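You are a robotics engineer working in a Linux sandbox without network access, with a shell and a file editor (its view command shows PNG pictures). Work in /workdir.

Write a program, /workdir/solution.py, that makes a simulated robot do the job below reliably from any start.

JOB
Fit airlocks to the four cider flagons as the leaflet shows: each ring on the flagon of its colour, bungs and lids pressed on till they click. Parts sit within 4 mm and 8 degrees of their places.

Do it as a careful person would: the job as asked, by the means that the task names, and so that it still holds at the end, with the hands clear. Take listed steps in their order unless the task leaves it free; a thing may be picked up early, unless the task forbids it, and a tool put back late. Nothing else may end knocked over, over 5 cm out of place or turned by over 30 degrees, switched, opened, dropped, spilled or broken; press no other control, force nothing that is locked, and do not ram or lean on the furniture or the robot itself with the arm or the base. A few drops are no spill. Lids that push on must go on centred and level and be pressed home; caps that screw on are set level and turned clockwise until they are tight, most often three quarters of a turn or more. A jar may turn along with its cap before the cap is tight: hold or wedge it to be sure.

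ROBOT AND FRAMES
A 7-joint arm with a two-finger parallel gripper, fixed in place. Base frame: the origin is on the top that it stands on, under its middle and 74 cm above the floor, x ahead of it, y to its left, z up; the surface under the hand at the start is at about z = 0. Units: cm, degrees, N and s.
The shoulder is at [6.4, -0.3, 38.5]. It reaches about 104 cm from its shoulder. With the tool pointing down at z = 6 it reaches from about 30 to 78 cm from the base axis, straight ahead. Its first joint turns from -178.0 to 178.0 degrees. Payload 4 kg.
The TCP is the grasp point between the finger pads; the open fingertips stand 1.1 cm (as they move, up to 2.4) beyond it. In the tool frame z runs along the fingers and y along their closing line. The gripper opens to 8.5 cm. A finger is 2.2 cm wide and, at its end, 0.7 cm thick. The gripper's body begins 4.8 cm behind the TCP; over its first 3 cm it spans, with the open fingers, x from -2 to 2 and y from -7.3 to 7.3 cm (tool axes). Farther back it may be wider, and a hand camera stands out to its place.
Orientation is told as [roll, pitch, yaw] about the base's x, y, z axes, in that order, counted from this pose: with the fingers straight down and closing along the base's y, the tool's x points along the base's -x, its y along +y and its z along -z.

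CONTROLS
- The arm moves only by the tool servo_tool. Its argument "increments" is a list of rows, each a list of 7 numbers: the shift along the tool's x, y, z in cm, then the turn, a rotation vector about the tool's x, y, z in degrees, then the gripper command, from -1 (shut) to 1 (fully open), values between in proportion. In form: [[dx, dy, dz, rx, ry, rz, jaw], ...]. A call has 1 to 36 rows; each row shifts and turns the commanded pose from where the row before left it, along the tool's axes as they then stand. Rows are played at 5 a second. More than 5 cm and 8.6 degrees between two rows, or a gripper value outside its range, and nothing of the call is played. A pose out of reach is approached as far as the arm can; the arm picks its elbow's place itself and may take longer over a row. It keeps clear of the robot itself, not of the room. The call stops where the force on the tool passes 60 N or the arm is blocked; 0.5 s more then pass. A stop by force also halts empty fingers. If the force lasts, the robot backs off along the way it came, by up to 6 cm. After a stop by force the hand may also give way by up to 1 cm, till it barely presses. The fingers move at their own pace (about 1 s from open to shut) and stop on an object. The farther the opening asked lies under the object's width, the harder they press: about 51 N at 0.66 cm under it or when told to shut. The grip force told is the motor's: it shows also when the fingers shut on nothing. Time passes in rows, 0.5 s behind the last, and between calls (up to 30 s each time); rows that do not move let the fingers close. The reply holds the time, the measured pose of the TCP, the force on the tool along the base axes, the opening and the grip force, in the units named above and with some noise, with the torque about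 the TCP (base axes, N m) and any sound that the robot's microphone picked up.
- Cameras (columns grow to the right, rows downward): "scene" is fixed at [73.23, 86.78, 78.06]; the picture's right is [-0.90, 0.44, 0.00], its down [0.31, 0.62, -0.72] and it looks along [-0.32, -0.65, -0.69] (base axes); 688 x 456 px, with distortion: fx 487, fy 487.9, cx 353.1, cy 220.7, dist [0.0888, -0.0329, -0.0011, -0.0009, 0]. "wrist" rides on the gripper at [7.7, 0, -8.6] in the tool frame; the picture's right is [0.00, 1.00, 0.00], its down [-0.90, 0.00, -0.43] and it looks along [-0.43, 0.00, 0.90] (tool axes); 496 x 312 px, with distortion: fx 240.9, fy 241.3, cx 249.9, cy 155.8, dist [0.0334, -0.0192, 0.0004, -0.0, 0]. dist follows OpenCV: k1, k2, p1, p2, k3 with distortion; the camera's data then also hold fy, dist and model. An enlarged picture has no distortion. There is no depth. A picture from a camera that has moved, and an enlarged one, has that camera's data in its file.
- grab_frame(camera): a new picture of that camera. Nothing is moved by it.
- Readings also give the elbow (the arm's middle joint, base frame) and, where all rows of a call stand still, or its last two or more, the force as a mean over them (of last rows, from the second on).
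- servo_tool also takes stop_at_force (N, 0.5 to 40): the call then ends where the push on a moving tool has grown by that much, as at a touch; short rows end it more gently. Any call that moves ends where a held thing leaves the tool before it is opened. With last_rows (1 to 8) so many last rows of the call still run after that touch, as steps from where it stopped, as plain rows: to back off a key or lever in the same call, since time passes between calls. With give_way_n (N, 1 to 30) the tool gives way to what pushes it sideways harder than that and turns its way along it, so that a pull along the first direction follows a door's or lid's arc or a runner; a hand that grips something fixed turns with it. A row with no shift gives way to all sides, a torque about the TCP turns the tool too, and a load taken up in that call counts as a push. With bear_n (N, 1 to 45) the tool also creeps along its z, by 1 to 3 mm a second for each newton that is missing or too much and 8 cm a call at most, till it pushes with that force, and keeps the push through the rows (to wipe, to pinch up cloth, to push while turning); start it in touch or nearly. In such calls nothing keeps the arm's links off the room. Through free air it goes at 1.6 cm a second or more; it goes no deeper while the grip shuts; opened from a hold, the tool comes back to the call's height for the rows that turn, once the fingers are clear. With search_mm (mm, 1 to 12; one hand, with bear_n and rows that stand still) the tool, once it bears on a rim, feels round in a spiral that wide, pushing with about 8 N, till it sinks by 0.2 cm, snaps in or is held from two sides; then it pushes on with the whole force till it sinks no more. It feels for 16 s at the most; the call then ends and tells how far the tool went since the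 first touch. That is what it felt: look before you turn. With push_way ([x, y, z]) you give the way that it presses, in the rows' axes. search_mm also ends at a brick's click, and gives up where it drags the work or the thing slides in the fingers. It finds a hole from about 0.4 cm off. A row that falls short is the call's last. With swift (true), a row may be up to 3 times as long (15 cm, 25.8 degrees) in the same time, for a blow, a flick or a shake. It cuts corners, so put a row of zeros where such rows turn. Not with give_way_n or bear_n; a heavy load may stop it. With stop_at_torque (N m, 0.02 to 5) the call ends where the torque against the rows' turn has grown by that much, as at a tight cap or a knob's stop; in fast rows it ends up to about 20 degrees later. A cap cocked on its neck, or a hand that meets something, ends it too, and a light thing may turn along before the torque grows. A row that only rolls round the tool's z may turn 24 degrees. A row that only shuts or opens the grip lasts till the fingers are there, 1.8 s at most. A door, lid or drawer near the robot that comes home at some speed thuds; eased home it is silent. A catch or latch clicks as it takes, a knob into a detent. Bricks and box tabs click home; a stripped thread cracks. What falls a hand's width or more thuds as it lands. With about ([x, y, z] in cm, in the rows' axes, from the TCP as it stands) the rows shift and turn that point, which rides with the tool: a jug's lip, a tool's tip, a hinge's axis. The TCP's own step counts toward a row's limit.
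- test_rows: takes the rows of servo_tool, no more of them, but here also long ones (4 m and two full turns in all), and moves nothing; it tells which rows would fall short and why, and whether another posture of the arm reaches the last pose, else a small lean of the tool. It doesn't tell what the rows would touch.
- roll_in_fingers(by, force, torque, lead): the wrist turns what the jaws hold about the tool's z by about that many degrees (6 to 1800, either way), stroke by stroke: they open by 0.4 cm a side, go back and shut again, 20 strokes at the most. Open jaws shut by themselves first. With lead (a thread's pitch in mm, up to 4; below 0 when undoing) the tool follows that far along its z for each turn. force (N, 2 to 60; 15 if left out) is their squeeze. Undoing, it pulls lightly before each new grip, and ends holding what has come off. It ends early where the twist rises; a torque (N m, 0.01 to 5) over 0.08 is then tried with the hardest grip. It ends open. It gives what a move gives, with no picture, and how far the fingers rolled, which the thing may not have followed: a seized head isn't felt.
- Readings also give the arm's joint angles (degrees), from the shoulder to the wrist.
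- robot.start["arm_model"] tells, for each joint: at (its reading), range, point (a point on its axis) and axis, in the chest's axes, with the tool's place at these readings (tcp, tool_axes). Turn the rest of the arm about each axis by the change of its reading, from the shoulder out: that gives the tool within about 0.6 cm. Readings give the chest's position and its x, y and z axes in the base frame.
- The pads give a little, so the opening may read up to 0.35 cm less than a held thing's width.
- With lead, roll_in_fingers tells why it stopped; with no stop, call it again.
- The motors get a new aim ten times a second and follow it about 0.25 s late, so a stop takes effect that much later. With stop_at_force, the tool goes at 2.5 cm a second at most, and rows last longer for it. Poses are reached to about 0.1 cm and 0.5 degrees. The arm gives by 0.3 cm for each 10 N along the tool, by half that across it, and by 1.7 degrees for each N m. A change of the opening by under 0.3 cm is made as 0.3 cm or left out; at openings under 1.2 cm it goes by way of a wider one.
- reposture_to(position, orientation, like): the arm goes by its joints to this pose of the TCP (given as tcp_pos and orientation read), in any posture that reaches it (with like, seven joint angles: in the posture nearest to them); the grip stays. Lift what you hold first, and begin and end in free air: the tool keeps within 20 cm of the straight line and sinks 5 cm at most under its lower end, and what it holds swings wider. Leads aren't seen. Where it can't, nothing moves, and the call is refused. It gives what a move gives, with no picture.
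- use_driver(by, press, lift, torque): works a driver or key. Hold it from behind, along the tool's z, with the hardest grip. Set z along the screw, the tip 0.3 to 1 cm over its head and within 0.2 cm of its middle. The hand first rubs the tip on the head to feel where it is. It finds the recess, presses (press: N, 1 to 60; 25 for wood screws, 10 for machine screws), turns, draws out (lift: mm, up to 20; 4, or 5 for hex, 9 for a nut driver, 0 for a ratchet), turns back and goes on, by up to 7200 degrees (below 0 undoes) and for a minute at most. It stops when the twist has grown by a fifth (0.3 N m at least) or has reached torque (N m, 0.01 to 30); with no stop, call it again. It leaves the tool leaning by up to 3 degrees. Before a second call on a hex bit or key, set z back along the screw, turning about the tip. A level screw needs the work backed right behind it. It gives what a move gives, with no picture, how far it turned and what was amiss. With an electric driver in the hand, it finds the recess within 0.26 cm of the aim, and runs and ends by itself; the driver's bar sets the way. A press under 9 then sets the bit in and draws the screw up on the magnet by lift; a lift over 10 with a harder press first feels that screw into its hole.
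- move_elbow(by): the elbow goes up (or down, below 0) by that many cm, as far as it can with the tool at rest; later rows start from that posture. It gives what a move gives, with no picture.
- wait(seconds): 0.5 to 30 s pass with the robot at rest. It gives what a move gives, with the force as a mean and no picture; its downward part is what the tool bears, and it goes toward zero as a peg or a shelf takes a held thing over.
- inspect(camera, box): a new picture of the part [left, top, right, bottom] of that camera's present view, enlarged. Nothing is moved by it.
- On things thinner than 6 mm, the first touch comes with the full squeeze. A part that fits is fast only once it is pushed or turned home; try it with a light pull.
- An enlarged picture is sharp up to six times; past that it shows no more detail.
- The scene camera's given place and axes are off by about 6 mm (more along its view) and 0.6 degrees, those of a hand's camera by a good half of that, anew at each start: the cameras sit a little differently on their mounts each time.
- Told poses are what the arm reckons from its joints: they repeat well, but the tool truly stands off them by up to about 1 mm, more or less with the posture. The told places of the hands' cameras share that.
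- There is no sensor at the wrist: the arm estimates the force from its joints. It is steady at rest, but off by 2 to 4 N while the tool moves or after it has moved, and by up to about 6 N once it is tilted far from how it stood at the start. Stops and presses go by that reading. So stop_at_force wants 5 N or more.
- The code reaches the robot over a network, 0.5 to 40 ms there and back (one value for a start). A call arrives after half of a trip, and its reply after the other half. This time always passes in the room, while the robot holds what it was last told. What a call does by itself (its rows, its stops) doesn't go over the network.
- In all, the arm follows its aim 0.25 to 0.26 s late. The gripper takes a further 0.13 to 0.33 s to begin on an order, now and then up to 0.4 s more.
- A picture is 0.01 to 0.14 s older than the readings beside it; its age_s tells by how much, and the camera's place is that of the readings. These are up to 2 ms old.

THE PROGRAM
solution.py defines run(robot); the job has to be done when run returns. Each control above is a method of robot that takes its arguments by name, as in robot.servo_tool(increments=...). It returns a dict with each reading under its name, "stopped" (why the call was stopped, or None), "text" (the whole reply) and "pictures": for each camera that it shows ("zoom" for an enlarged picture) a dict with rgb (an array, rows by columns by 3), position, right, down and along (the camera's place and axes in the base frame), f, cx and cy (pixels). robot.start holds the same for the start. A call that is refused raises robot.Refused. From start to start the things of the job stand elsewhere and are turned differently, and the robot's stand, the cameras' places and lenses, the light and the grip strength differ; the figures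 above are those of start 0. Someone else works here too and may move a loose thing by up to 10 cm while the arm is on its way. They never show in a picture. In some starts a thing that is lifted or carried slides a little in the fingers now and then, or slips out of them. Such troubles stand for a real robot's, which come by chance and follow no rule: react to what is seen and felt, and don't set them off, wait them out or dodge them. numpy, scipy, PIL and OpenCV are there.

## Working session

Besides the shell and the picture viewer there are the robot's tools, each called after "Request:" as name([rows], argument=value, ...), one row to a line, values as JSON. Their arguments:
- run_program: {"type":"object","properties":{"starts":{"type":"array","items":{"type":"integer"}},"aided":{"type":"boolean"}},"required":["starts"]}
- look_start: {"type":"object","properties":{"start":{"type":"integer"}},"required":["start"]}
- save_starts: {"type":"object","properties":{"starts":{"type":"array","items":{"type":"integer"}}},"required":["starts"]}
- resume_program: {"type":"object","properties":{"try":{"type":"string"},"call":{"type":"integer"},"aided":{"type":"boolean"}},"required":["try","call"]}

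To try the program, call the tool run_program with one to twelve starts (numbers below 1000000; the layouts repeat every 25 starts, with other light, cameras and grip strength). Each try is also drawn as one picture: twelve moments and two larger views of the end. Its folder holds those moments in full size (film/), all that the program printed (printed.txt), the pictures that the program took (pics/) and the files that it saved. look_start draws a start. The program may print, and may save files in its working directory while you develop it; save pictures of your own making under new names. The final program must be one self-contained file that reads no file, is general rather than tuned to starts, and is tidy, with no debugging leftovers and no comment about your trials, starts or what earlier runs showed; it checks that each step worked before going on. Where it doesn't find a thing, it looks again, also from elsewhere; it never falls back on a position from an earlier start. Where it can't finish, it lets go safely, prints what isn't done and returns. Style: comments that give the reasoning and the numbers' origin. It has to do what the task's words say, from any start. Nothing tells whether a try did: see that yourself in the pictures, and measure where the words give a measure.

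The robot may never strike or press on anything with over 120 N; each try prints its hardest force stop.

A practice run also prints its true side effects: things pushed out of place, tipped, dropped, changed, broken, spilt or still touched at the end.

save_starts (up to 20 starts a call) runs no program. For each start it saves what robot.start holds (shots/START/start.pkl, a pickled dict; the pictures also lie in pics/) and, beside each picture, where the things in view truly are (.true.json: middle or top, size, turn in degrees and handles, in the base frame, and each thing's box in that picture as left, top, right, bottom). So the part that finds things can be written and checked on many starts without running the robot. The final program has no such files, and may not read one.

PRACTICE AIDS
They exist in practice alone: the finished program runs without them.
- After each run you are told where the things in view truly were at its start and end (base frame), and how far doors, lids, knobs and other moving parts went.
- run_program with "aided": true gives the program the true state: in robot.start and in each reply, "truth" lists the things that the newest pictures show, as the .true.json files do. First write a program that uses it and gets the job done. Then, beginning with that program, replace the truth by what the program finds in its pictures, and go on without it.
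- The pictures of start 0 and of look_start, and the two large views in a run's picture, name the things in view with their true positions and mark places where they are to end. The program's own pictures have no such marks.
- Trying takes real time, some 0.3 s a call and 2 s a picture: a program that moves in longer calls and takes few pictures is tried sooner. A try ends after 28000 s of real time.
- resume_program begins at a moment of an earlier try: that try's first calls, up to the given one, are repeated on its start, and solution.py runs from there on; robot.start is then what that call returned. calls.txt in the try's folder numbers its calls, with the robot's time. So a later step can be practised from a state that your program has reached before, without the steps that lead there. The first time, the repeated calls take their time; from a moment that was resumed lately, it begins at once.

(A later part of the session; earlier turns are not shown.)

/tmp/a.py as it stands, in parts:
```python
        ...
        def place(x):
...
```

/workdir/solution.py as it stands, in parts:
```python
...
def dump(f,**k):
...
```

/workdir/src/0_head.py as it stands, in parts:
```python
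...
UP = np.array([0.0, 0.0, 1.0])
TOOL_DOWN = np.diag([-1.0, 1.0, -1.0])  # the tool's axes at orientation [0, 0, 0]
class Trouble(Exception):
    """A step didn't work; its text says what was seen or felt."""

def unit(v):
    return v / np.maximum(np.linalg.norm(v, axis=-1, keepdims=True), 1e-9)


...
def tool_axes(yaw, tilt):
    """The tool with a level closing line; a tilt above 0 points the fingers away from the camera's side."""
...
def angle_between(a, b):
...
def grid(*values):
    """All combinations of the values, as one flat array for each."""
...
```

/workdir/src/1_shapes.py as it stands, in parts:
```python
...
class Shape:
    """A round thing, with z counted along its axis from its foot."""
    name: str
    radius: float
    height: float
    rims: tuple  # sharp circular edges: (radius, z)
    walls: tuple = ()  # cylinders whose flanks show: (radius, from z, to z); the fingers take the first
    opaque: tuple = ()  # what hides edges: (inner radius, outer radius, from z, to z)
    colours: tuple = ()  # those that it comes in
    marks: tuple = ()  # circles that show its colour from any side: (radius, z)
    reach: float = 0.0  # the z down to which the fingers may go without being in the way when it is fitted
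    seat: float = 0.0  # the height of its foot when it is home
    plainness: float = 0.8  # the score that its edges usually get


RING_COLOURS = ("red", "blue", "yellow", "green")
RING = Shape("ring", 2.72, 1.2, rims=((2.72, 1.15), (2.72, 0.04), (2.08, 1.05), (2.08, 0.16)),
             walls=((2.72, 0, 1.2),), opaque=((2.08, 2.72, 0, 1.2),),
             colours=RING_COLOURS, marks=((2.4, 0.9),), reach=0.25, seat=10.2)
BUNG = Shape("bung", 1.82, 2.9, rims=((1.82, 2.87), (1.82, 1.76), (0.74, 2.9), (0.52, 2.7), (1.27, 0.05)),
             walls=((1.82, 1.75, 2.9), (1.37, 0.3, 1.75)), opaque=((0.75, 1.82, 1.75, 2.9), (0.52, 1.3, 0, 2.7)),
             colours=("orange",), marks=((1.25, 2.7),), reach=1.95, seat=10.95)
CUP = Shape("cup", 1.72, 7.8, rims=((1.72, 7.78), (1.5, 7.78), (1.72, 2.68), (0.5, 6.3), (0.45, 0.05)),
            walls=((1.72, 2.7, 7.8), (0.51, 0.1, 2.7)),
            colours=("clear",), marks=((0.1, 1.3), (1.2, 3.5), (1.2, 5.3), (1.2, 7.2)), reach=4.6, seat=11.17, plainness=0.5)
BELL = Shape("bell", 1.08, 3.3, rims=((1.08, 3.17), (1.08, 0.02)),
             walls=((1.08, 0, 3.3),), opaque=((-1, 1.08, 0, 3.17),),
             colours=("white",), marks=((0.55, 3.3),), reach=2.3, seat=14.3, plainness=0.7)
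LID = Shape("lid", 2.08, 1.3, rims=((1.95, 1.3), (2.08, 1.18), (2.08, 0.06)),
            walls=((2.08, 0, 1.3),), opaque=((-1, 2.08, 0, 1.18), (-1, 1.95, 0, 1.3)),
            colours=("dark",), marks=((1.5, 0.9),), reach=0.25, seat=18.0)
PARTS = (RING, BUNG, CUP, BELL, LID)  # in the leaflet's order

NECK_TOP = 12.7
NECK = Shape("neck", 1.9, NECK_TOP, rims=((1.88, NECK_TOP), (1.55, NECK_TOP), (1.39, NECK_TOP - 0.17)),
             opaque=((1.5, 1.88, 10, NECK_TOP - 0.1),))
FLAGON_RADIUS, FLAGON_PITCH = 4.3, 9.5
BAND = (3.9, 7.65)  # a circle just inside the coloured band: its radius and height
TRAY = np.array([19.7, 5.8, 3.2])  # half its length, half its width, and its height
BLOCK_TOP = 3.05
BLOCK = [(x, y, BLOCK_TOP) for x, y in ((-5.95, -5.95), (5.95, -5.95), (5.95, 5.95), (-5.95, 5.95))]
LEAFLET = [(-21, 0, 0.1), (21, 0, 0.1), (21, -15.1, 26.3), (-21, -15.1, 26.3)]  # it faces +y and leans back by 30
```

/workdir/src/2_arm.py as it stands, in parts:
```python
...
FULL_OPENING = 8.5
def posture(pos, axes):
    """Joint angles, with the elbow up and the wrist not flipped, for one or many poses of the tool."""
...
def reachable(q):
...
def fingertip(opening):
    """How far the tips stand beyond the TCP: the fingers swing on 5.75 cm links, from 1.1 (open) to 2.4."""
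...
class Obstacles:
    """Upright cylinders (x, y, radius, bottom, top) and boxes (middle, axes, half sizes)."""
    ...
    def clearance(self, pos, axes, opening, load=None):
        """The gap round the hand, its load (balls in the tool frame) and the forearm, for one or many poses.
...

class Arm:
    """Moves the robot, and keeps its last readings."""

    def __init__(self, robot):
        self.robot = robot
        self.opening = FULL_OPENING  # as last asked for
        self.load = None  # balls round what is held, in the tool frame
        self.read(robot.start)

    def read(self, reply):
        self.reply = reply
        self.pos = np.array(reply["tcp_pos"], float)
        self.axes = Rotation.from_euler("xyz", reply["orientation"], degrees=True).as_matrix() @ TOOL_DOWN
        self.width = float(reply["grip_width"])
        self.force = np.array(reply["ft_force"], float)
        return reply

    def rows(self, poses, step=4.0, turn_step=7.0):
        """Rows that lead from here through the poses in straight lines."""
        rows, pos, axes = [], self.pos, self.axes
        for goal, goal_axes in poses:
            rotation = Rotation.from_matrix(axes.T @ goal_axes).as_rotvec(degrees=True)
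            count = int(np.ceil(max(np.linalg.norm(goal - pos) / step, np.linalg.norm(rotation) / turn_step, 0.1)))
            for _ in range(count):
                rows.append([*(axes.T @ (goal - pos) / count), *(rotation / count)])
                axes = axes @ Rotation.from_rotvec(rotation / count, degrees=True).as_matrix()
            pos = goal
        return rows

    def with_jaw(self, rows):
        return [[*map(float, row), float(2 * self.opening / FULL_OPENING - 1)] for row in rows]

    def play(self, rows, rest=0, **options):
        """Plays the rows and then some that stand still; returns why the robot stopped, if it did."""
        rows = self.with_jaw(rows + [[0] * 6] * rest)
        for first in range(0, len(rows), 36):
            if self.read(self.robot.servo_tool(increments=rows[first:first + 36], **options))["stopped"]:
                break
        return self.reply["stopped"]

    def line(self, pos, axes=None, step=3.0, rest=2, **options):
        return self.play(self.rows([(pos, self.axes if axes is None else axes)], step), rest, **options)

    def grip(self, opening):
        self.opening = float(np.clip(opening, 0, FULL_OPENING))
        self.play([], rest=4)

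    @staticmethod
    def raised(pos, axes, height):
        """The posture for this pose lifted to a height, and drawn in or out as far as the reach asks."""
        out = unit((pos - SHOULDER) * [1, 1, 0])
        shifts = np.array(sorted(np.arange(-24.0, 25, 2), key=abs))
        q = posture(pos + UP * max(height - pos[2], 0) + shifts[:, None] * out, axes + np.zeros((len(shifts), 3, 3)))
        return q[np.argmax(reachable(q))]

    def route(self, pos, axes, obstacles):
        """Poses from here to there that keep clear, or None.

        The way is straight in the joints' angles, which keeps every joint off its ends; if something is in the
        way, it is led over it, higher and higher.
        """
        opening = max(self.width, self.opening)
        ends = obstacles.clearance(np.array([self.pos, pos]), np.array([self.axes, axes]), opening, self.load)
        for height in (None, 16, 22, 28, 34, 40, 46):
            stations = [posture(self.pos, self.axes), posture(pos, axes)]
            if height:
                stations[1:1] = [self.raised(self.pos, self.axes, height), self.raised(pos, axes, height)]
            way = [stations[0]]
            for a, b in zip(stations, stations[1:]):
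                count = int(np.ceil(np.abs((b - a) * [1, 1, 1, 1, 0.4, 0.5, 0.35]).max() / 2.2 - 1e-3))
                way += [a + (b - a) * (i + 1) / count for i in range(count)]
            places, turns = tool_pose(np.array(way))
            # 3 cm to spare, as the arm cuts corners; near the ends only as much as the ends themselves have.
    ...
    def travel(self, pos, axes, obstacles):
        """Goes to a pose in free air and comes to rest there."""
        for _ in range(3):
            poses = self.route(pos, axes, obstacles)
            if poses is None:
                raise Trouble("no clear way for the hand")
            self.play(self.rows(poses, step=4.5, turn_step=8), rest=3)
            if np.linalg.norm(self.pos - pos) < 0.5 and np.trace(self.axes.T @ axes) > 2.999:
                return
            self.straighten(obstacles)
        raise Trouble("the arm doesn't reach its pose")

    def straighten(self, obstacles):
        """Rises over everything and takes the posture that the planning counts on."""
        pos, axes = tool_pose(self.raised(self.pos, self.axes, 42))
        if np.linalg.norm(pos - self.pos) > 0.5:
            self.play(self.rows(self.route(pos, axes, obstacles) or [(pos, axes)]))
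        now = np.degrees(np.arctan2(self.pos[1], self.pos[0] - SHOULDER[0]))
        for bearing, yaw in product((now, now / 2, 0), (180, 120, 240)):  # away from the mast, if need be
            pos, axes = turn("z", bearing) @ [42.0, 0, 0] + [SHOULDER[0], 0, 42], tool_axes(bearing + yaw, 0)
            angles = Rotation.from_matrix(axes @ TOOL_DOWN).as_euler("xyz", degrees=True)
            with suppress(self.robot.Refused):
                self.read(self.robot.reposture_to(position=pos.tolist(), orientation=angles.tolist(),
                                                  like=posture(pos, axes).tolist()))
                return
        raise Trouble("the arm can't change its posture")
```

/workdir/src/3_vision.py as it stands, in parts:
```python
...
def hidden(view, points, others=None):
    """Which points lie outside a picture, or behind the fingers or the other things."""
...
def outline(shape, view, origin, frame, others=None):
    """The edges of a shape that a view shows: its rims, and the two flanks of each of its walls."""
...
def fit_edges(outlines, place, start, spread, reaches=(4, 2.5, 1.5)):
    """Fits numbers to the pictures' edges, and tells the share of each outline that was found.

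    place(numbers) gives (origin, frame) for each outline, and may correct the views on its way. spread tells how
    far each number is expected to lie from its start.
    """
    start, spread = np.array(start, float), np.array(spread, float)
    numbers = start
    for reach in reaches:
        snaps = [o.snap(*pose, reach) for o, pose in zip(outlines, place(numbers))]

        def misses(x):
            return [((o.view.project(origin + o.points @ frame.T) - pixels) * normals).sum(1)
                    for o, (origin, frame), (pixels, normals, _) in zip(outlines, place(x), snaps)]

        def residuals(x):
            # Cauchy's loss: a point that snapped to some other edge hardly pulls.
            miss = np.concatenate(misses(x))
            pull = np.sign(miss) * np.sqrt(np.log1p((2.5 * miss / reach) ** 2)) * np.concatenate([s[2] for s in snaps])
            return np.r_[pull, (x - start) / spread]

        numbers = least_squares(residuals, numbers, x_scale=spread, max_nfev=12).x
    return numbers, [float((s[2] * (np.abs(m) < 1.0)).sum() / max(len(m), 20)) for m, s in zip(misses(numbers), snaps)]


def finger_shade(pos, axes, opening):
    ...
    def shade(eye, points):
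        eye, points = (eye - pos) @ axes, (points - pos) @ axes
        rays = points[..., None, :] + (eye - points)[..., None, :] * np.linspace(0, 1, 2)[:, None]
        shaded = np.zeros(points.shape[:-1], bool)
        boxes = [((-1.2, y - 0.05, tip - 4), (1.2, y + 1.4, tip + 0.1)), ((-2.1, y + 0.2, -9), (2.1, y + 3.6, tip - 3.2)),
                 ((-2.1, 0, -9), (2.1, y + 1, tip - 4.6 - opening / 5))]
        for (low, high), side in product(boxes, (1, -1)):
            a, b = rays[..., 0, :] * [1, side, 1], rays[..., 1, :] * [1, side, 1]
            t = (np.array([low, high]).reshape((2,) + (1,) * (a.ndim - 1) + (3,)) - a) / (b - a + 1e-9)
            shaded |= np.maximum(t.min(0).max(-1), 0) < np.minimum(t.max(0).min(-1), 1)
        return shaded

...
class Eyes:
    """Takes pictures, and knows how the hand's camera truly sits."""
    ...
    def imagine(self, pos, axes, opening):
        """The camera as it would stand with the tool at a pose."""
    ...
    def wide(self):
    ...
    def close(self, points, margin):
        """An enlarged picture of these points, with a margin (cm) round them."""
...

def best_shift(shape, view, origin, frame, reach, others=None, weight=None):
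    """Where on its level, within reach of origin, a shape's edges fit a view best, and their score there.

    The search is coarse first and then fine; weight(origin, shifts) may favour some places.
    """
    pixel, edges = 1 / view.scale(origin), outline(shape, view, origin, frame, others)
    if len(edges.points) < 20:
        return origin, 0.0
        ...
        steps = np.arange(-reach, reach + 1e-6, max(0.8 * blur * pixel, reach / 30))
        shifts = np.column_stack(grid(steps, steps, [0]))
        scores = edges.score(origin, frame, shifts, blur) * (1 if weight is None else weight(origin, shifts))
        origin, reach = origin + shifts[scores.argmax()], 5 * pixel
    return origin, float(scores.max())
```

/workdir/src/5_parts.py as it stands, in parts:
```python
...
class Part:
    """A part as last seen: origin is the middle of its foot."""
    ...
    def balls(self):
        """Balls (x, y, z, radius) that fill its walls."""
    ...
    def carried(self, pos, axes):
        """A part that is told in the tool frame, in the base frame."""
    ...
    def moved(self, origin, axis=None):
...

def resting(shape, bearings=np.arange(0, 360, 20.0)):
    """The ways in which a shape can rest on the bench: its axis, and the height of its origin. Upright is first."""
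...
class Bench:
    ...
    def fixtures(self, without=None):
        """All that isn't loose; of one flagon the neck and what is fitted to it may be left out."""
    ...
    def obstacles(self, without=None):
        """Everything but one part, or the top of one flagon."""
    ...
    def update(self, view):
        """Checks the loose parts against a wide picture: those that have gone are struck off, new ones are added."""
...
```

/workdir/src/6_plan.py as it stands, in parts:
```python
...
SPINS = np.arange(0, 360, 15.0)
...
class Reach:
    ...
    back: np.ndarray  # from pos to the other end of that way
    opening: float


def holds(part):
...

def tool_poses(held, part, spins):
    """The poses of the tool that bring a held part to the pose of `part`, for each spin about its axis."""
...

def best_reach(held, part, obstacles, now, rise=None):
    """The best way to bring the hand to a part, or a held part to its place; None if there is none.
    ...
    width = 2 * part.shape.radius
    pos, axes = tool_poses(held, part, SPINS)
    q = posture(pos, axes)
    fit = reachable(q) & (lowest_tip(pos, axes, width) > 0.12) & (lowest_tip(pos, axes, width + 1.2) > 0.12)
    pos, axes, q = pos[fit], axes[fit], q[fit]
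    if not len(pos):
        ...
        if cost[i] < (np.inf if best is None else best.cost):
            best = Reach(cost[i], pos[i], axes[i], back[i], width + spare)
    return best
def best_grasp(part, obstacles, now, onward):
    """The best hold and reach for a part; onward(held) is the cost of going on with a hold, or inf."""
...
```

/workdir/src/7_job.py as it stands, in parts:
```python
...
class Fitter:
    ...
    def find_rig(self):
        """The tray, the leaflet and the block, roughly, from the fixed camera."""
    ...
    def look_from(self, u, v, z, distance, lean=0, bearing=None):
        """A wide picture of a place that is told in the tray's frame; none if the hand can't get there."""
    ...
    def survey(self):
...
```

View /tmp/m.png

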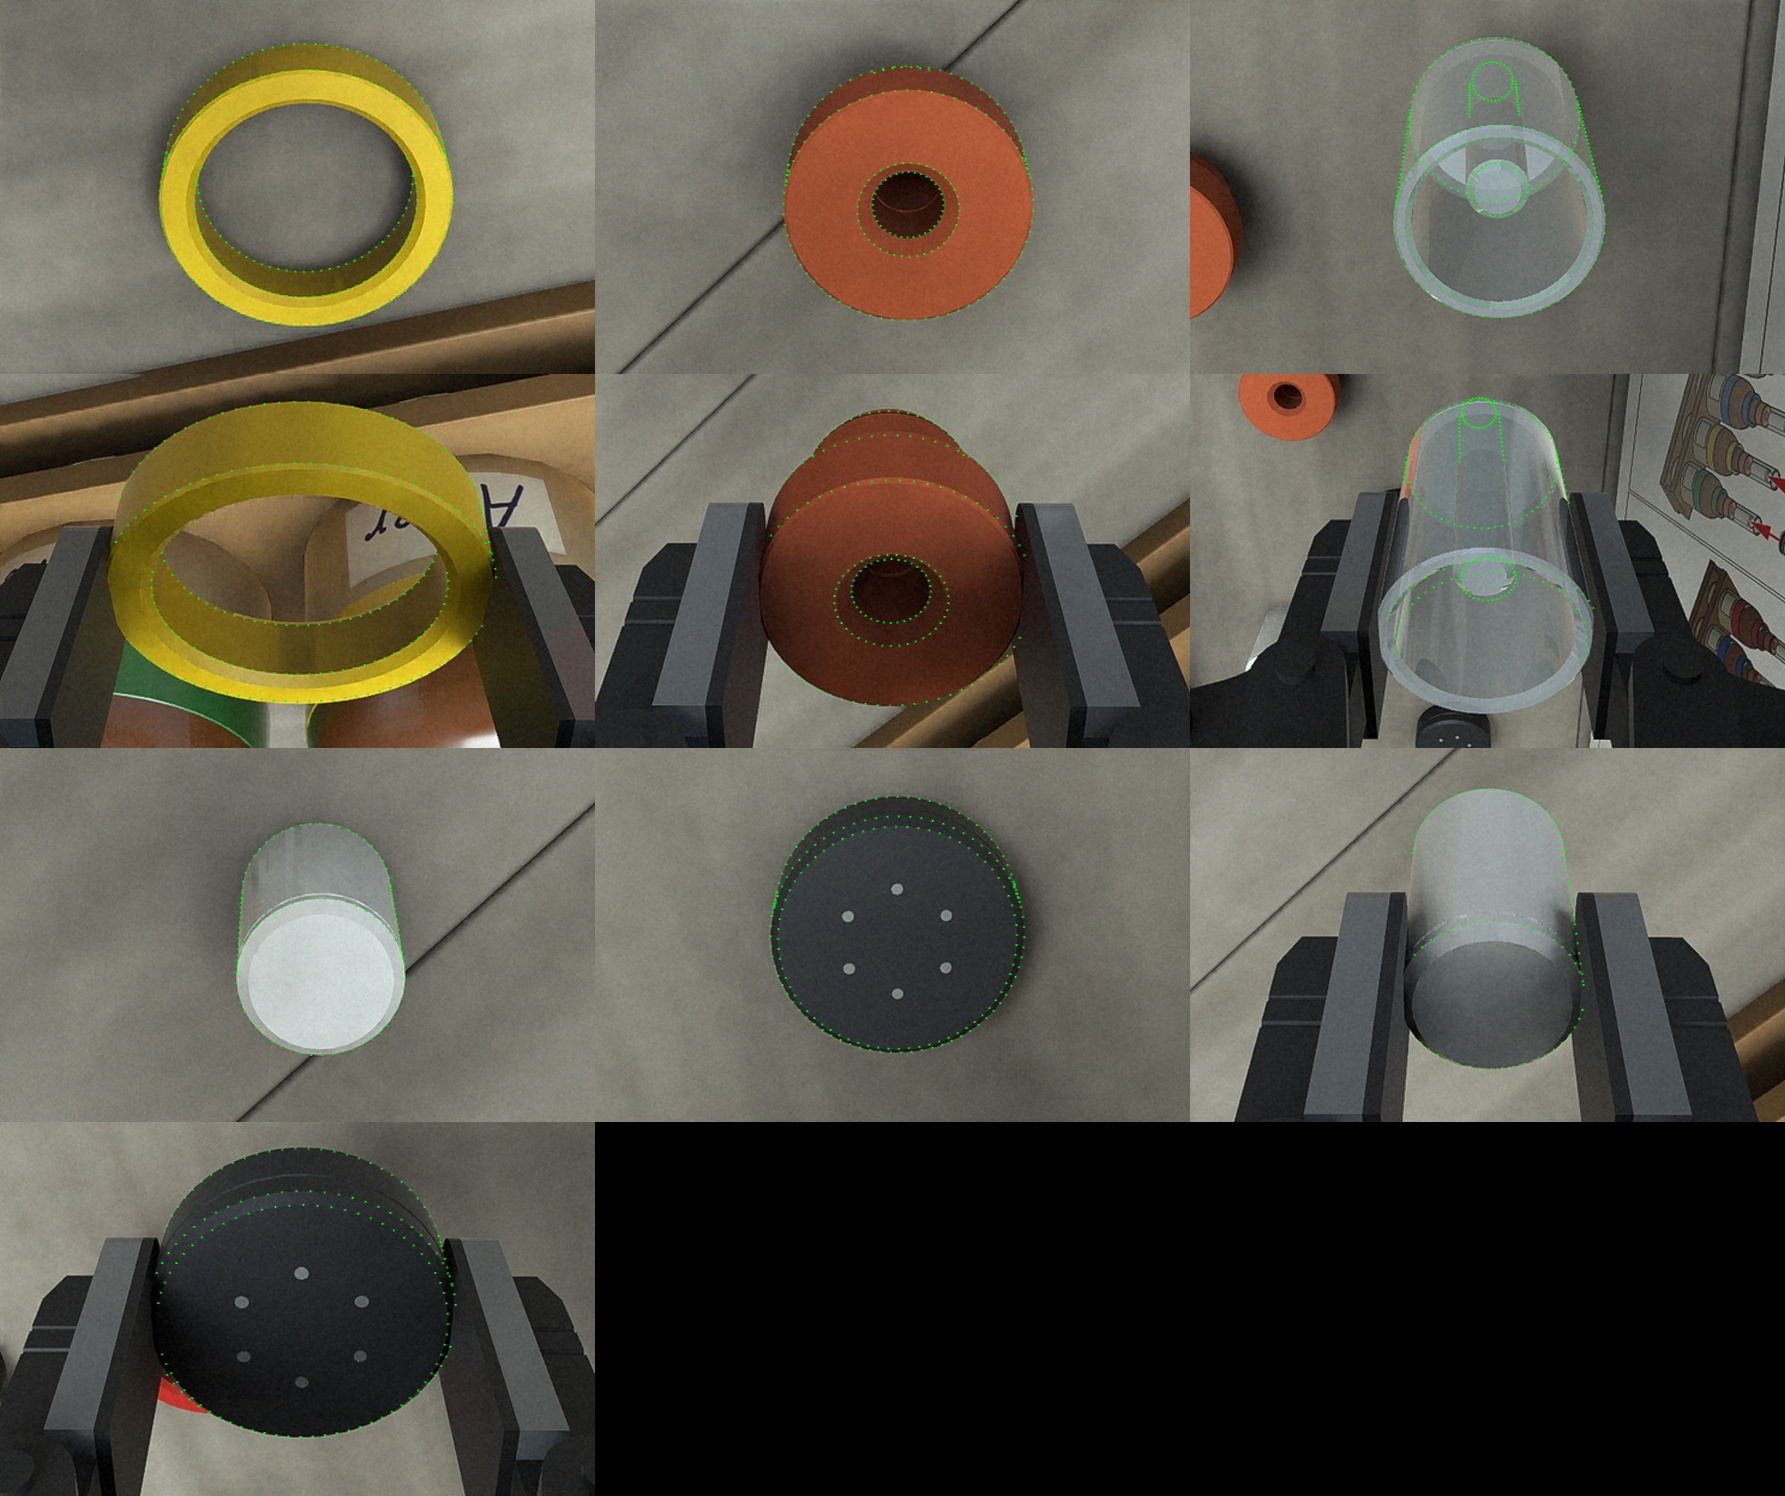

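```bash
cd /workdir && python3 - <<'E'
s=open('src/1_shapes.py').read()
old=s[s.index('    reach: float'):s.index('NECK_TOP = ')]
new='''    plainness: float = 0.8  # the score that its edges usually get
    reach: float = 0.0  # the z down to which the fingers may go without being in the way when it is fitted
    entry: float = 0.0  # the height over the bench at which its foot meets what takes it
    release: float = 0.0  # ... at which it is let go
    seat: float = 0.0  # ... and at which it is home

    @property
    def mouth(self):
        """Only the edges of its top."""
        return replace(self, rims=tuple(rim for rim in self.rims if rim[1] > self.height - 0.3), walls=())


RING_COLOURS = ("red", "blue", "yellow", "green")
RING = Shape("ring", 2.7, 1.2, rims=((2.7, 1.15), (2.7, 0.04), (2.06, 1.05), (2.06, 0.16)),
             walls=((2.7, 0, 1.2),), opaque=((2.06, 2.7, 0, 1.2),), colours=RING_COLOURS, marks=((2.4, 0.9),),
             reach=0.25, entry=12.6, release=10.4, seat=10.4)
BUNG = Shape("bung", 1.8, 2.9, rims=((1.8, 2.87), (1.8, 1.76), (0.73, 2.9), (0.52, 2.7), (1.27, 0.05)),
             walls=((1.8, 1.75, 2.9), (1.36, 0.3, 1.75)), opaque=((0.74, 1.8, 1.75, 2.9), (0.52, 1.3, 0, 2.7)),
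             colours=("orange",), marks=((1.25, 2.7),), reach=1.95, entry=12.6, release=11.1, seat=10.85)
CUP = Shape("cup", 1.7, 7.8, rims=((1.7, 7.78), (1.43, 7.7), (1.7, 2.68), (0.54, 6.26), (0.45, 0.05)),
            walls=((1.7, 2.7, 7.8), (0.5, 0.1, 2.7)), opaque=((-1, 1.7, 2.7, 3.0),),
            colours=("clear",), marks=((0.1, 1.3), (1.2, 3.5), (1.2, 5.3), (1.2, 7.2)), plainness=0.55,
            reach=4.6, entry=13.75, release=11.05, seat=11.05)
BELL = Shape("bell", 1.065, 3.3, rims=((1.065, 3.17), (1.065, 0.02)),
             walls=((1.065, 0, 3.3),), opaque=((-1, 1.065, 0, 3.17),), colours=("white",), marks=((0.55, 3.3),),
             plainness=0.7, reach=2.3, entry=18.85, release=16.8, seat=14.5)
LID = Shape("lid", 2.055, 1.3, rims=((1.93, 1.3), (2.055, 1.18), (2.055, 0.06)),
            walls=((2.055, 0, 1.3),), opaque=((-1, 2.055, 0, 1.18), (-1, 1.93, 0, 1.3)),
            colours=("dark",), marks=((1.5, 0.9),), reach=0.25, entry=18.85, release=18.2, seat=17.95)
PARTS = (RING, BUNG, CUP, BELL, LID)  # in the leaflet's order

'''
s=s.replace(old,new); open('src/1_shapes.py','w').write(s)

s=open('src/3_vision.py').read()
s=s.replace("(2.1, y + 1, tip - 4.6 - opening / 5))","(2.1, y + 1, -4.8))")
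s=s.replace("reach, others=None, weight=None):","reach, others=None, weight=None, ways=np.eye(3)[:2]):").replace("shifts = np.column_stack(grid(steps, steps, [0]))\n        scores = edges","shifts = np.column_stack(grid(steps, steps)) @ ways\n        scores = edges")
s=s.replace('Where on its level, within reach of origin, a','Where within reach of origin, along two ways, a')
open('src/3_vision.py','w').write(s)

s=open('src/2_arm.py').read()
old=s[s.index('class Arm:'):s.index('    @staticmethod')]
new='''class Arm:
    """Moves the robot, and keeps its last readings."""

    def __init__(self, robot):
        self.robot = robot
        self.opening = FULL_OPENING  # as last asked for
        self.load = None  # balls round what is held, in the tool frame
        self.clicks = 0
        self.read(robot.start)
        self.aim = (self.pos, self.axes)  # the commanded pose, from which the next row starts

    def read(self, reply):
        self.reply = reply
        self.pos = np.array(reply["tcp_pos"], float)
        self.axes = Rotation.from_euler("xyz", reply["orientation"], degrees=True).as_matrix() @ TOOL_DOWN
        self.width = float(reply["grip_width"])
        self.force = np.array(reply["ft_force"], float)
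        self.clicks += "click" in reply.get("text", "")
        return reply

    @property
    def grips(self):
        """Whether something keeps the fingers from the opening that they were asked for."""
        return self.width > self.opening + 0.12 and self.reply["finger_force"] > 3

    def follow(self, poses, step=3.0, rest=2, **options):
        """Goes through the poses in straight lines and rests; returns why the robot stopped, if it did."""
        rows, (pos, axes) = [], self.aim
        for goal, goal_axes in poses:
            rotation = Rotation.from_matrix(axes.T @ goal_axes).as_rotvec(degrees=True)
            count = int(np.ceil(max(np.linalg.norm(goal - pos) / step, np.linalg.norm(rotation) / 8, 0.1)))
            for _ in range(count):
                rows.append([*(axes.T @ (goal - pos) / count), *(rotation / count)])
                axes = axes @ Rotation.from_rotvec(rotation / count, degrees=True).as_matrix()
            pos = goal
        rows = [[*map(float, row), 2 * self.opening / FULL_OPENING - 1] for row in rows + [[0] * 6] * rest]
        for first in range(0, len(rows), 36):
            if self.read(self.robot.servo_tool(increments=rows[first:first + 36], **options))["stopped"]:
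                break
        self.aim = (self.pos, self.axes) if self.reply["stopped"] else (pos, axes)
        if self.load is not None and not self.grips:
            self.load = None
            raise Lost("the part has left the fingers")
        return self.reply["stopped"]

    def line(self, pos, axes=None, **options):
        return self.follow([(pos, self.aim[1] if axes is None else axes)], **options)

    def off(self, pos, axes):
        """How far the tool is from a pose, with a turn counted by what it does 6 cm from the TCP."""
        return np.linalg.norm(self.pos - pos) + 6 * Rotation.from_matrix(self.axes.T @ axes).magnitude()

    def settle(self, pos, axes, within):
        """Goes to a pose in free air, and makes up for what the joints' friction leaves of the way."""
        self.line(pos, axes)
        for _ in range(2):
            if self.off(pos, axes) > within:
                self.aim = (self.pos, self.axes)
                self.line(pos, axes)

    def grip(self, opening):
        self.opening, self.load = float(np.clip(opening, 0, FULL_OPENING)), None
        self.follow([], rest=6)

'''
s=s.replace(old,new)
old=s[s.index('            self.play(self.rows(poses, step=4.5'):s.index('            self.straighten(obstacles)\n')]
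new='''            if not self.follow(poses, step=4.5, rest=3) and self.off(pos, axes) > 0.5:
                self.aim = (self.pos, self.axes)
                self.follow(self.route(pos, axes, obstacles) or [], rest=3)
            if self.off(pos, axes) < 0.6:
                return
'''
s=s.replace(old,new)
s=s.replace("self.play(self.rows(self.route(pos, axes, obstacles) or [(pos, axes)]))","self.follow(self.route(pos, axes, obstacles) or [(pos, axes)])")
s=s.replace("""like=posture(pos, axes).tolist()))
""","""like=posture(pos, axes).tolist()))
                self.aim = (self.pos, self.axes)
""")
open('src/2_arm.py','w').write(s)
s=open('src/0_head.py').read()
s=s.replace('''def unit(v)''','''class Lost(Trouble):
    """The part is no longer in the fingers."""


def unit(v)''')
open('src/0_head.py','w').write(s)

s=open('src/5_parts.py').read()
s=s.replace('''def resting(shape''','''def measure(part, view, others, ways, pivot, spread, shape=None):
    """A part's pose fitted to an enlarged picture, and the share of its outline that was found there.

    It may shift along the three ways, and turn at the pivot about the last of them and about the line square to
    that and to its axis; spread tells how far for each of these five. The first two shifts and the first turn
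    are searched that far, the rest is only refined.
    """
    shape, side = shape or part.shape, unit(np.cross(ways[2], part.axis) + 1e-6 * ways[0])

    def pose(x):
        turned = Rotation.from_rotvec(x[3] * ways[2] + x[4] * side, degrees=True).as_matrix()
        return pivot + x[:3] @ ways + turned @ (part.origin - pivot), turned @ part.frame

    best = (-1.0, None)
    for angle in 4.0 * np.arange(-(spread[3] // 4), spread[3] // 4 + 1):
        origin, frame = pose(np.array([0, 0, 0, angle, 0]))
        found, score = best_shift(shape, view, origin, frame, spread[0], others, ways=ways[:2])
        best = max(best, (score - 0.002 * abs(angle), np.r_[ways @ (found - origin), angle, 0]), key=lambda b: b[0])
    x, share = best[1], 0.0
    for reaches in ((7, 4.5), (3, 2)):  # what is hidden is worked out anew in between
        edges = outline(shape, view, *pose(x), others)
        if len(edges.points) < 20:
            return part, 0.0
        x, (share,) = fit_edges([edges], lambda x: [pose(x)], x, spread, reaches)
    origin, frame = pose(x)
    return part.moved(origin, frame[:, 2]), share


def resting(shape''')
open('src/5_parts.py','w').write(s)

s=open('src/6_plan.py').read()
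s=s.replace("    opening: float\n","    opening: float\n    spin: float\n")
s=s.replace("def best_reach(held, part, obstacles, now, rise=None):","def best_reach(held, part, obstacles, now, rise=None, spins=SPINS):")
s=s.replace("tool_poses(held, part, SPINS)","tool_poses(held, part, spins)").replace("pos, axes, q = pos[fit], axes[fit], q[fit]","pos, axes, q, spins = pos[fit], axes[fit], q[fit], np.array(spins)[fit]").replace("back[i], width + spare)","back[i], width + spare, spins[i])")
open('src/6_plan.py','w').write(s)
s=open('src/3_vision.py').read()
s=s.replace("(np.abs(m) < 1.0)","(np.abs(m) < reaches[-1] / 1.5)")
open('src/3_vision.py','w').write(s)
E
cat >> src/7_job.py <<'E'
    def search(self, wanted, near=None):
        """Looks round until a part is known that wanted(part) accepts: first near a place, then all over."""
        middle, axes = self.bench.row
        sights = []
        if near is not None:
            u, v, _ = (near - middle) @ axes
            sights += [(u + du, v + dv, 30, 0) for du, dv in ((0, 0), (0, 14), (0, -14), (16, 0), (-16, 0))]
        sights += [(u, v, 30, 0) for v, way in ((10, 1), (-12, -1), (28, 1)) for u in way * np.arange(-45, 46, 18)]
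        sights += [(u, v, 30, 0) for u, v in ((-38, -33), (-58, -25), (-60, 5), (38, -33), (58, -25), (60, 5))]
        # The robot's plate overhangs the bench; what lies under its edge shows only to a slanted sight.
        sights += [(*((np.array([x, y, 0]) - middle) @ axes)[:2], 28, 45) for x, y in ((14, -12), (15, 3), (14, 18), (3, -18))]
        for u, v, distance, lean in sights:
            if any(map(wanted, self.bench.loose)):
                return
            for view in self.look_from(u, v, 0, distance, lean):
                self.bench.update(view)

    # ----- Picking up -----

    def goal(self, part, flagon):
        """The part as it is let go on a flagon."""
        return part.moved(flagon.place + part.shape.release * UP, UP)

    def reach_flagon(self, held, flagon, spins=SPINS):
        rise = held.shape.entry - held.shape.release + 4.5
        return best_reach(held, self.goal(held, flagon), self.bench.obstacles(flagon), self.now, rise, spins)

    def direct(self, part, flagon):
        """The best grasp of those that also suit the flagon."""
        def onward(held):
            reach = held.axis[2] < 0.01 and self.reach_flagon(held, flagon)  # not from below
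            return reach.cost if reach else np.inf

        return best_grasp(part, self.bench.obstacles(part), self.now, onward)

    def pick(self, part, held, reach):
        """Takes a loose part, after a last look from over it."""
        arm, bench, width = self.arm, self.bench, 2 * part.shape.radius
        arm.opening = reach.opening
        arm.travel(reach.pos + reach.back, reach.axes, bench.airspace())
        bench.update(self.eyes.wide())
        if part not in bench.loose:
            raise Trouble(f"the {part} isn't as it was seen before")
        lies = abs(part.axis[2]) < 0.9
        slope = 15 if lies and part.shape is BUNG else 0.01  # a bung on its side may rest on its plug
        seen, share = measure(part, self.eyes.close(part.balls[:, :3], 1.6), bench.obstacles(part), np.eye(3),
                              part.middle, (0.7, 0.7, 0.02 * slope, 12 if lies else 0.01, slope))
        note('hover',part,part.origin,seen.origin-part.origin,seen.axis,share,held.axis)
        if share < 0.55 * part.shape.plainness:
            bench.loose.remove(part)
            raise Trouble(f"the {part} isn't there")
        part.origin, part.axis = seen.origin, seen.axis
        reach = best_reach(held, part, bench.obstacles(part), self.now, spins=[reach.spin])
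        if reach is None:
            raise Trouble(f"there is less room round the {part} than it seemed")
        arm.opening = reach.opening
        arm.settle(reach.pos + reach.back, reach.axes, 0.25)
        near = reach.pos + unit(reach.back) * (part.shape.height - part.shape.reach + 0.6)
        touched = arm.line(near, step=0.5, rest=0, stop_at_force=7) or arm.line(reach.pos, step=0.3, stop_at_force=7)
        if not touched:
            arm.grip(width - SQUEEZE)
        note('grip',touched,arm.pos-reach.pos,arm.width,arm.reply['finger_force'],arm.force)
        if touched or not arm.grips or arm.width > width + 0.35:
            arm.grip(reach.opening)
            arm.line(reach.pos + reach.back)
            raise Trouble(f"the fingers met something by the {part}" if touched else f"the fingers didn't get the {part}")
        bench.loose.remove(part)
        self.held = part.held(arm.pos, arm.axes)
        self.held.origin[1] = 0.0  # the fingers centre it
        arm.load = self.held.balls
        arm.follow([(reach.pos + 0.6 * UP, reach.axes), (reach.pos + reach.back, reach.axes)], step=1.5)

    # ----- Setting on -----

    def see_held(self):
        """Measures how the part sits in the fingers now: it may have slid along the pads or turned between them."""
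        arm, part = self.arm, self.held.carried(self.arm.pos, self.arm.axes)
        view = self.eyes.close(part.balls[:, :3], 1.3)
        pads = arm.pos + arm.axes[:, 2] * (fingertip(arm.width) - 0.6)
        seen, share = measure(part, view, None, arm.axes.T[[0, 2, 1]], pads, (0.9, 0.9, 0.15, 16, 0.3))
        note('held',part,seen.held(arm.pos,arm.axes).origin-self.held.origin,angle_between(seen.axis,part.axis),share)
        if share > 0.4 * part.shape.plainness:
            self.held = seen.held(arm.pos, arm.axes)
            arm.load = self.held.balls

    def receiver(self, flagon):
        """What takes the next part: the cup, the bung, or else the neck."""
        return next((p for p in flagon.fitted[::-1] if p.shape in (CUP, BUNG)), Part(NECK, "", flagon.place, UP))

    def look_at_flagon(self, flagon, reach):
        """Carries the part to where the camera shows the flagon's mouth beside it, and measures both.

        With the hand turned as it will be, the errors of the arm and of the camera are the same for both and drop out.
        """
        arm, receiver = self.arm, self.receiver(flagon)
        a = np.linspace(0, 2 * np.pi, 12, endpoint=False)
        rim = receiver.origin + np.c_[2 * np.cos(a), 2 * np.sin(a), np.full(12, receiver.shape.height)]
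        aside, airspace = unit(np.cross(reach.axes[:, 1], UP)), self.bench.airspace()
        for shift, lift in product((4, 6, 8, -5, -8), (-1.5, 1.5)):
            pos = reach.pos + reach.back + shift * aside + lift * UP
            others = self.bench.fixtures(flagon) + self.held.carried(pos, reach.axes).body
            if (reachable(posture(pos, reach.axes)) and airspace.clearance(pos, reach.axes, arm.width, arm.load) > 1.5
                    and not hidden(self.eyes.imagine(pos, reach.axes, arm.width), rim, others).any()):
                arm.travel(pos, reach.axes, airspace)
                self.see_held()
                seen, share = measure(receiver, self.eyes.close(rim, 1.2), others, np.eye(3), receiver.middle,
                                      (0.7, 0.7, 0.01, 0.01, 0.01), receiver.shape.mouth)
                note('target',shift,lift,seen.origin-flagon.place,share)
                if share > 0.45:
                    flagon.place = seen.origin * [1, 1, 0]
                return
        arm.travel(reach.pos + reach.back, reach.axes, airspace)
        self.see_held()

    def set_on(self, flagon):
        """Lowers the held part onto a flagon by feel, and lets go of it once it is in."""
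        arm, shape = self.arm, self.held.shape
        for attempt in range(4):
            reach = self.reach_flagon(self.held, flagon)
            if reach is not None:
                self.look_at_flagon(flagon, reach)
                reach = self.reach_flagon(self.held, flagon, [reach.spin]) or self.reach_flagon(self.held, flagon)
            if reach is None:
                break
            above = reach.pos + (shape.entry - shape.release + 0.7) * UP
            arm.travel(above + 2 * UP, reach.axes, self.bench.airspace())
            arm.settle(above, reach.axes, 0.13)
            rest = arm.force.copy()
            st=arm.line(reach.pos - (0 if shape is BELL else 0.25) * UP, step=0.2, stop_at_force=8)
            short = arm.pos[2] - reach.pos[2]
            note('down',st,arm.pos-reach.pos,arm.force-rest,arm.width,arm.clicks)
            if short < min(0.7, (shape.entry - shape.release) / 2):
                if short < 0 and arm.force[2] - rest[2] > 8:
                    arm.line(arm.pos + 0.1 * UP)
                part, self.held = self.held.carried(arm.pos, arm.axes), None
                arm.grip(reach.opening)
                arm.line(reach.pos + reach.back + 2 * UP)
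                return part
            arm.line(reach.pos + reach.back)
        raise Trouble(f"the {self.held} doesn't go on")

    def press(self, part, flagon):
        """Presses a bung or a lid with the fingertips until it clicks."""
        arm, opening = self.arm, 1.3
        pos, axes = None, None
        # Both tips come down side by side on its top; where the arm can't stand upright, on their leading corners.
        for slant in (0, -10, 10, -20, 20, -30, 30):
            axes = tool_axes(0, slant)
            tips = (part.shape.height + 1.1 * abs(axes[0, 2])) * UP + np.sign(slant) * np.array([0.8, 0, 0])
            held = part.moved(np.zeros(3), UP).held(tips - fingertip(opening) * axes[:, 2], axes)
            reach = best_reach(held, part.moved(part.origin, UP), self.bench.obstacles(flagon), self.now, rise=3)
            if reach:
                break
        else:
            raise Trouble(f"the fingers can't get onto the {part}")
        arm.grip(opening)
        arm.travel(reach.pos + reach.back, reach.axes, self.bench.airspace() + part.body)
        arm.settle(reach.pos + 0.7 * UP, reach.axes, 0.15)
        rest, clicks = arm.force[2], arm.clicks
        arm.line(reach.pos - 1.5 * UP, step=0.2, stop_at_force=8)
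        # The arm gives by 0.3 cm for each 10 N, so the push grows by 7 N a step. Push fits take 45 N at the most.
        for _ in range(12):
            note('press',arm.pos-reach.pos,arm.force[2]-rest,arm.width,arm.clicks-clicks,'top',arm.pos[2]-fingertip(arm.width),arm.reply['stopped'],[l for l in arm.reply['text'].split('\n') if l.split(':')[0] not in ('t','tcp_pos','orientation','ft_force','mean force','wrist_torque','grip_width','finger_force','joint angles','elbow','chest position','chest axes') and 'joints allow' not in l])
            if arm.force[2] - rest > 50:
                break
            arm.line(arm.aim[0] - 0.2 * UP)
        arm.line(reach.pos + 7 * UP)
        arm.grip(6)
        return arm.clicks > clicks

    def see_fitted(self, part, flagon):
        """The part as it sits on the flagon, and the share of its outline that was found."""
        home = part.moved(flagon.place + part.shape.seat * UP, UP)
        view = self.eyes.close(home.balls[:, :3], 1.6)
        below = sum((p.body for p in flagon.fitted if p.shape is not CUP), Obstacles([(*flagon.place[:2], 1.85, 0, NECK_TOP)]))
        seen, share = measure(home, view, below if part.shape in (RING,CUP) else None, np.eye(3), home.middle, (0.7, 0.7, 0.3, 0.01, 3))
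        note('fitted',part,seen.origin-home.origin,seen.axis,share)
        return seen, share

    def fit(self, shape, flagon):
        def wanted(part):
            return part.shape is shape and (shape is not RING or part.colour == flagon.colour)

        near = None
        for attempt in range(8):
            try:
                self.search(wanted, near)
                parts = sorted(filter(wanted, self.bench.loose), key=lambda p: (p.axis[2] < 0.9, -p.score))
                if not parts:
                    break
                part = parts[0]
                near = part.middle
                cost, held, reach = self.direct(part, flagon)
                note('plan',part,part.origin,part.axis,cost)
                if held is None:
                    break
                self.pick(part, held, reach)
                part = self.set_on(flagon)
                part, share = self.see_fitted(part, flagon)
                if shape in (BUNG, LID):
                    self.press(part, flagon)
                    part, share = self.see_fitted(part, flagon)
                flagon.fitted.append(part.moved(flagon.place + shape.seat * UP, UP))
                return True
            except Lost as trouble:
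                note('LOST',trouble,self.arm.pos,self.arm.reply['text'])
                near, self.held = self.arm.pos, None
                self.arm.grip(FULL_OPENING)
            except Trouble as trouble:
                note('TROUBLE',trouble)
                if self.held is not None:
                    raise
        return False


SQUEEZE = 0.55


def run(robot):
    fitter = Fitter(robot)
    fitter.find_rig()
    fitter.survey()
    for shape, flagon in product(PARTS, fitter.bench.flagons):
        if not fitter.fit(shape, flagon):
            print(f"Not done: the {shape.name} of the {flagon.colour} flagon, and what follows it.")
            return


E
cat > dev/hooks.py <<'E'
import pickle,time,traceback
np.set_printoptions(precision=2,suppress=True,linewidth=200)
LOG=[]; OUT=open('dev.txt','w'); FIT=[]
def note(*a):
    print(f"[{FIT[0].arm.reply['t']:.0f}|{len(LOG)}]" if FIT else '',*[round(float(x),2) if isinstance(x,(float,np.floating)) else x for x in a],file=OUT,flush=True)
_wrap=Eyes.wrap
def _logged(self,picture):
    import sys
    fr=sys._getframe(2)
    LOG.append((fr.f_code.co_name,picture,self.arm.pos,self.arm.axes,self.arm.width)); return _wrap(self,picture)
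Eyes.wrap=_logged
_str=Arm.straighten
def _s(self,o): note('STRAIGHTEN',self.reply['text'][:600],self.aim,self.reply['stopped']); return _str(self,o)
Arm.straighten=_s
_init=Fitter.__init__
def _i(self,r): _init(self,r); FIT.append(self)
Fitter.__init__=_i
_survey=Fitter.survey
def _sv(self):
    _survey(self); b=self.bench
    note('survey',self.eyes.error,[(x.colour,x.place) for x in b.flagons],[sum(p.shape is s for p in b.loose) for s in PARTS],[(str(p),p.middle.round(1),round(float(p.score),2)) for p in b.loose if p.axis[2]<.9])
Fitter.survey=_sv
_run=run
def run(robot):
    t=time.time()
    try: _run(robot)
    except Exception: note(traceback.format_exc()); print('CRASH')
    f=FIT[0]; note('real',time.time()-t,'cpu',time.process_time())
    pickle.dump(dict(log=LOG,bench=f.eyes.bench,error=f.eyes.error,necks=[x.place for x in f.bench.flagons]),open('log.pkl','wb'))
E
dev/build.sh dev/hooks.py
```

```text
(no output)
```

Request:
run_program(starts=[0,4])

```text
start 0: the program ran to its end; ended at 742 s after 374 calls; force stops 0; side effects: ca lock1 is still touched; picture: runs/009_start0/film.png
truly, at the start (base frame, cm): neck ring middle [37.1, -16.7, 0.6], turned 121.0 degrees; airlock cup middle [62.8, 14.6, 3.9], turned 31.0 degrees; float bell middle [20.9, 25.5, 1.7], turned 18.0 degrees; neck ring middle [18.0, -3.9, 0.6], turned 55.0 degrees; airlock cup middle [74.7, 42.6, 1.7], turned -24.0 degrees; float bell middle [45.4, -3.1, 1.7], turned 49.0 degrees; neck ring middle [33.3, 14.0, 0.6], turned 152.0 degrees; airlock cup middle [63.9, 1.8, 3.9], turned -55.0 degrees; float bell middle [39.2, 32.6, 1.7], turned -23.0 degrees; neck ring middle [14.7, -18.7, 0.6], turned -36.0 degrees; airlock cup middle [57.1, 52.1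, 3.9], turned -142.0 degrees; float bell middle [28.2, -5.2, 1.7], turned 77.0 degrees; rubber bung middle [56.8, 4.9, 1.5], turned 83.0 degrees; airlock lid middle [45.8, -14.4, 0.7], turned 150.0 degrees; rubber bung middle [54.7, 46.3, 1.5], turned 125.0 degrees; airlock lid middle [29.1, -22.4, 0.7], turned -140.0 degrees
truly, at the end (base frame, cm): neck ring middle [54.6, 21.9, 11.0], turned 180.0 degrees; airlock cup middle [41.2, 8.2, 22.4], turned 30.0 degrees; float bell middle [20.9, 25.5, 1.7], turned 18.0 degrees; neck ring middle [47.8, 15.2, 11.0], turned -18.0 degrees; airlock cup middle [74.7, 42.6, 1.7], turned -24.0 degrees; float bell middle [45.4, -3.1, 1.7], turned 49.0 degrees; neck ring middle [41.3, 8.7, 11.0], turned 136.0 degrees; airlock cup middle [63.9, 1.8, 3.9], turned -55.0 degrees; float bell middle [39.2, 32.6, 1.7], turned -23.0 degrees; neck ring middle [34.6, 2.0, 11.0], turned 24.0 degrees; airlock cup middle [34.6, 2.1, 15.1], turned 38.0 degrees; float bell middle [28.2, -5.2, 1.7], turned 77.0 degrees; rubber bung middle [54.5, 22.0, 12.4], turned 97.0 degrees; airlock lid middle [45.8, -14.4, 0.7], turned 150.0 degrees; rubber bung middle [47.9, 15.3, 12.4], turned 93.0 degrees; rubber bung middle [34.6, 2.1, 12.4], turned -146.0 degrees
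CRASH

start 4: the program ran to its end; ended at 433 s after 200 calls; force stops 0; side effects: ca bung1 is still touched; picture: runs/009_start4/film.png
truly, at the start (base frame, cm): neck ring middle [29.5, 30.2, 0.6], turned 143.0 degrees; airlock cup middle [69.4, 53.7, 3.9], turned -47.0 degrees; float bell middle [32.6, 23.4, 1.7], turned 116.0 degrees; neck ring middle [39.1, -7.9, 0.6], turned -163.0 degrees; airlock cup middle [63.4, 20.4, 3.9], turned 70.0 degrees; float bell middle [42.0, 43.1, 1.7], turned 93.0 degrees; neck ring middle [50.3, 8.5, 0.6], turned 104.0 degrees; airlock cup middle [83.4, 28.6, 3.9], turned -175.0 degrees; float bell middle [65.4, 10.3, 1.7], turned 84.0 degrees; neck ring middle [44.1, 0.9, 0.6], turned -114.0 degrees; airlock cup middle [68.7, 29.9, 3.9], turned -98.0 degrees; float bell middle [60.0, 11.8, 1.7], turned 100.0 degrees; rubber bung middle [59.5, 47.9, 1.5], turned -164.0 degrees; airlock lid middle [43.2, 32.5, 0.7], turned -74.0 degrees; rubber bung middle [38.1, 36.9, 1.5], turned -92.0 degrees; airlock lid middle [56.3, 1.1, 0.7], turned -150.0 degrees
truly, at the end (base frame, cm): neck ring middle [61.5, 36.1, 11.0], turned 125.0 degrees; airlock cup middle [69.4, 53.7, 3.9], turned -47.0 degrees; float bell middle [32.6, 23.4, 1.7], turned 116.0 degrees; neck ring middle [54.8, 29.5, 11.0], turned -119.0 degrees; airlock cup middle [63.4, 20.4, 3.9], turned 70.0 degrees; float bell middle [42.0, 43.1, 1.7], turned 93.0 degrees; neck ring middle [48.3, 22.8, 11.0], turned 113.0 degrees; airlock cup middle [83.4, 28.6, 3.9], turned -175.0 degrees; float bell middle [65.4, 10.3, 1.7], turned 84.0 degrees; neck ring middle [41.7, 16.2, 11.0], turned -98.0 degrees; airlock cup middle [68.7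, 29.9, 3.9], turned -98.0 degrees; float bell middle [60.0, 11.8, 1.7], turned 100.0 degrees; rubber bung middle [48.2, 23.3, 18.7], turned -179.0 degrees; airlock lid middle [43.2, 32.5, 0.7], turned -74.0 degrees; rubber bung middle [41.6, 16.2, 12.4], turned -122.0 degrees; airlock lid middle [56.3, 1.1, 0.7], turned -150.0 degrees
CRASH
```

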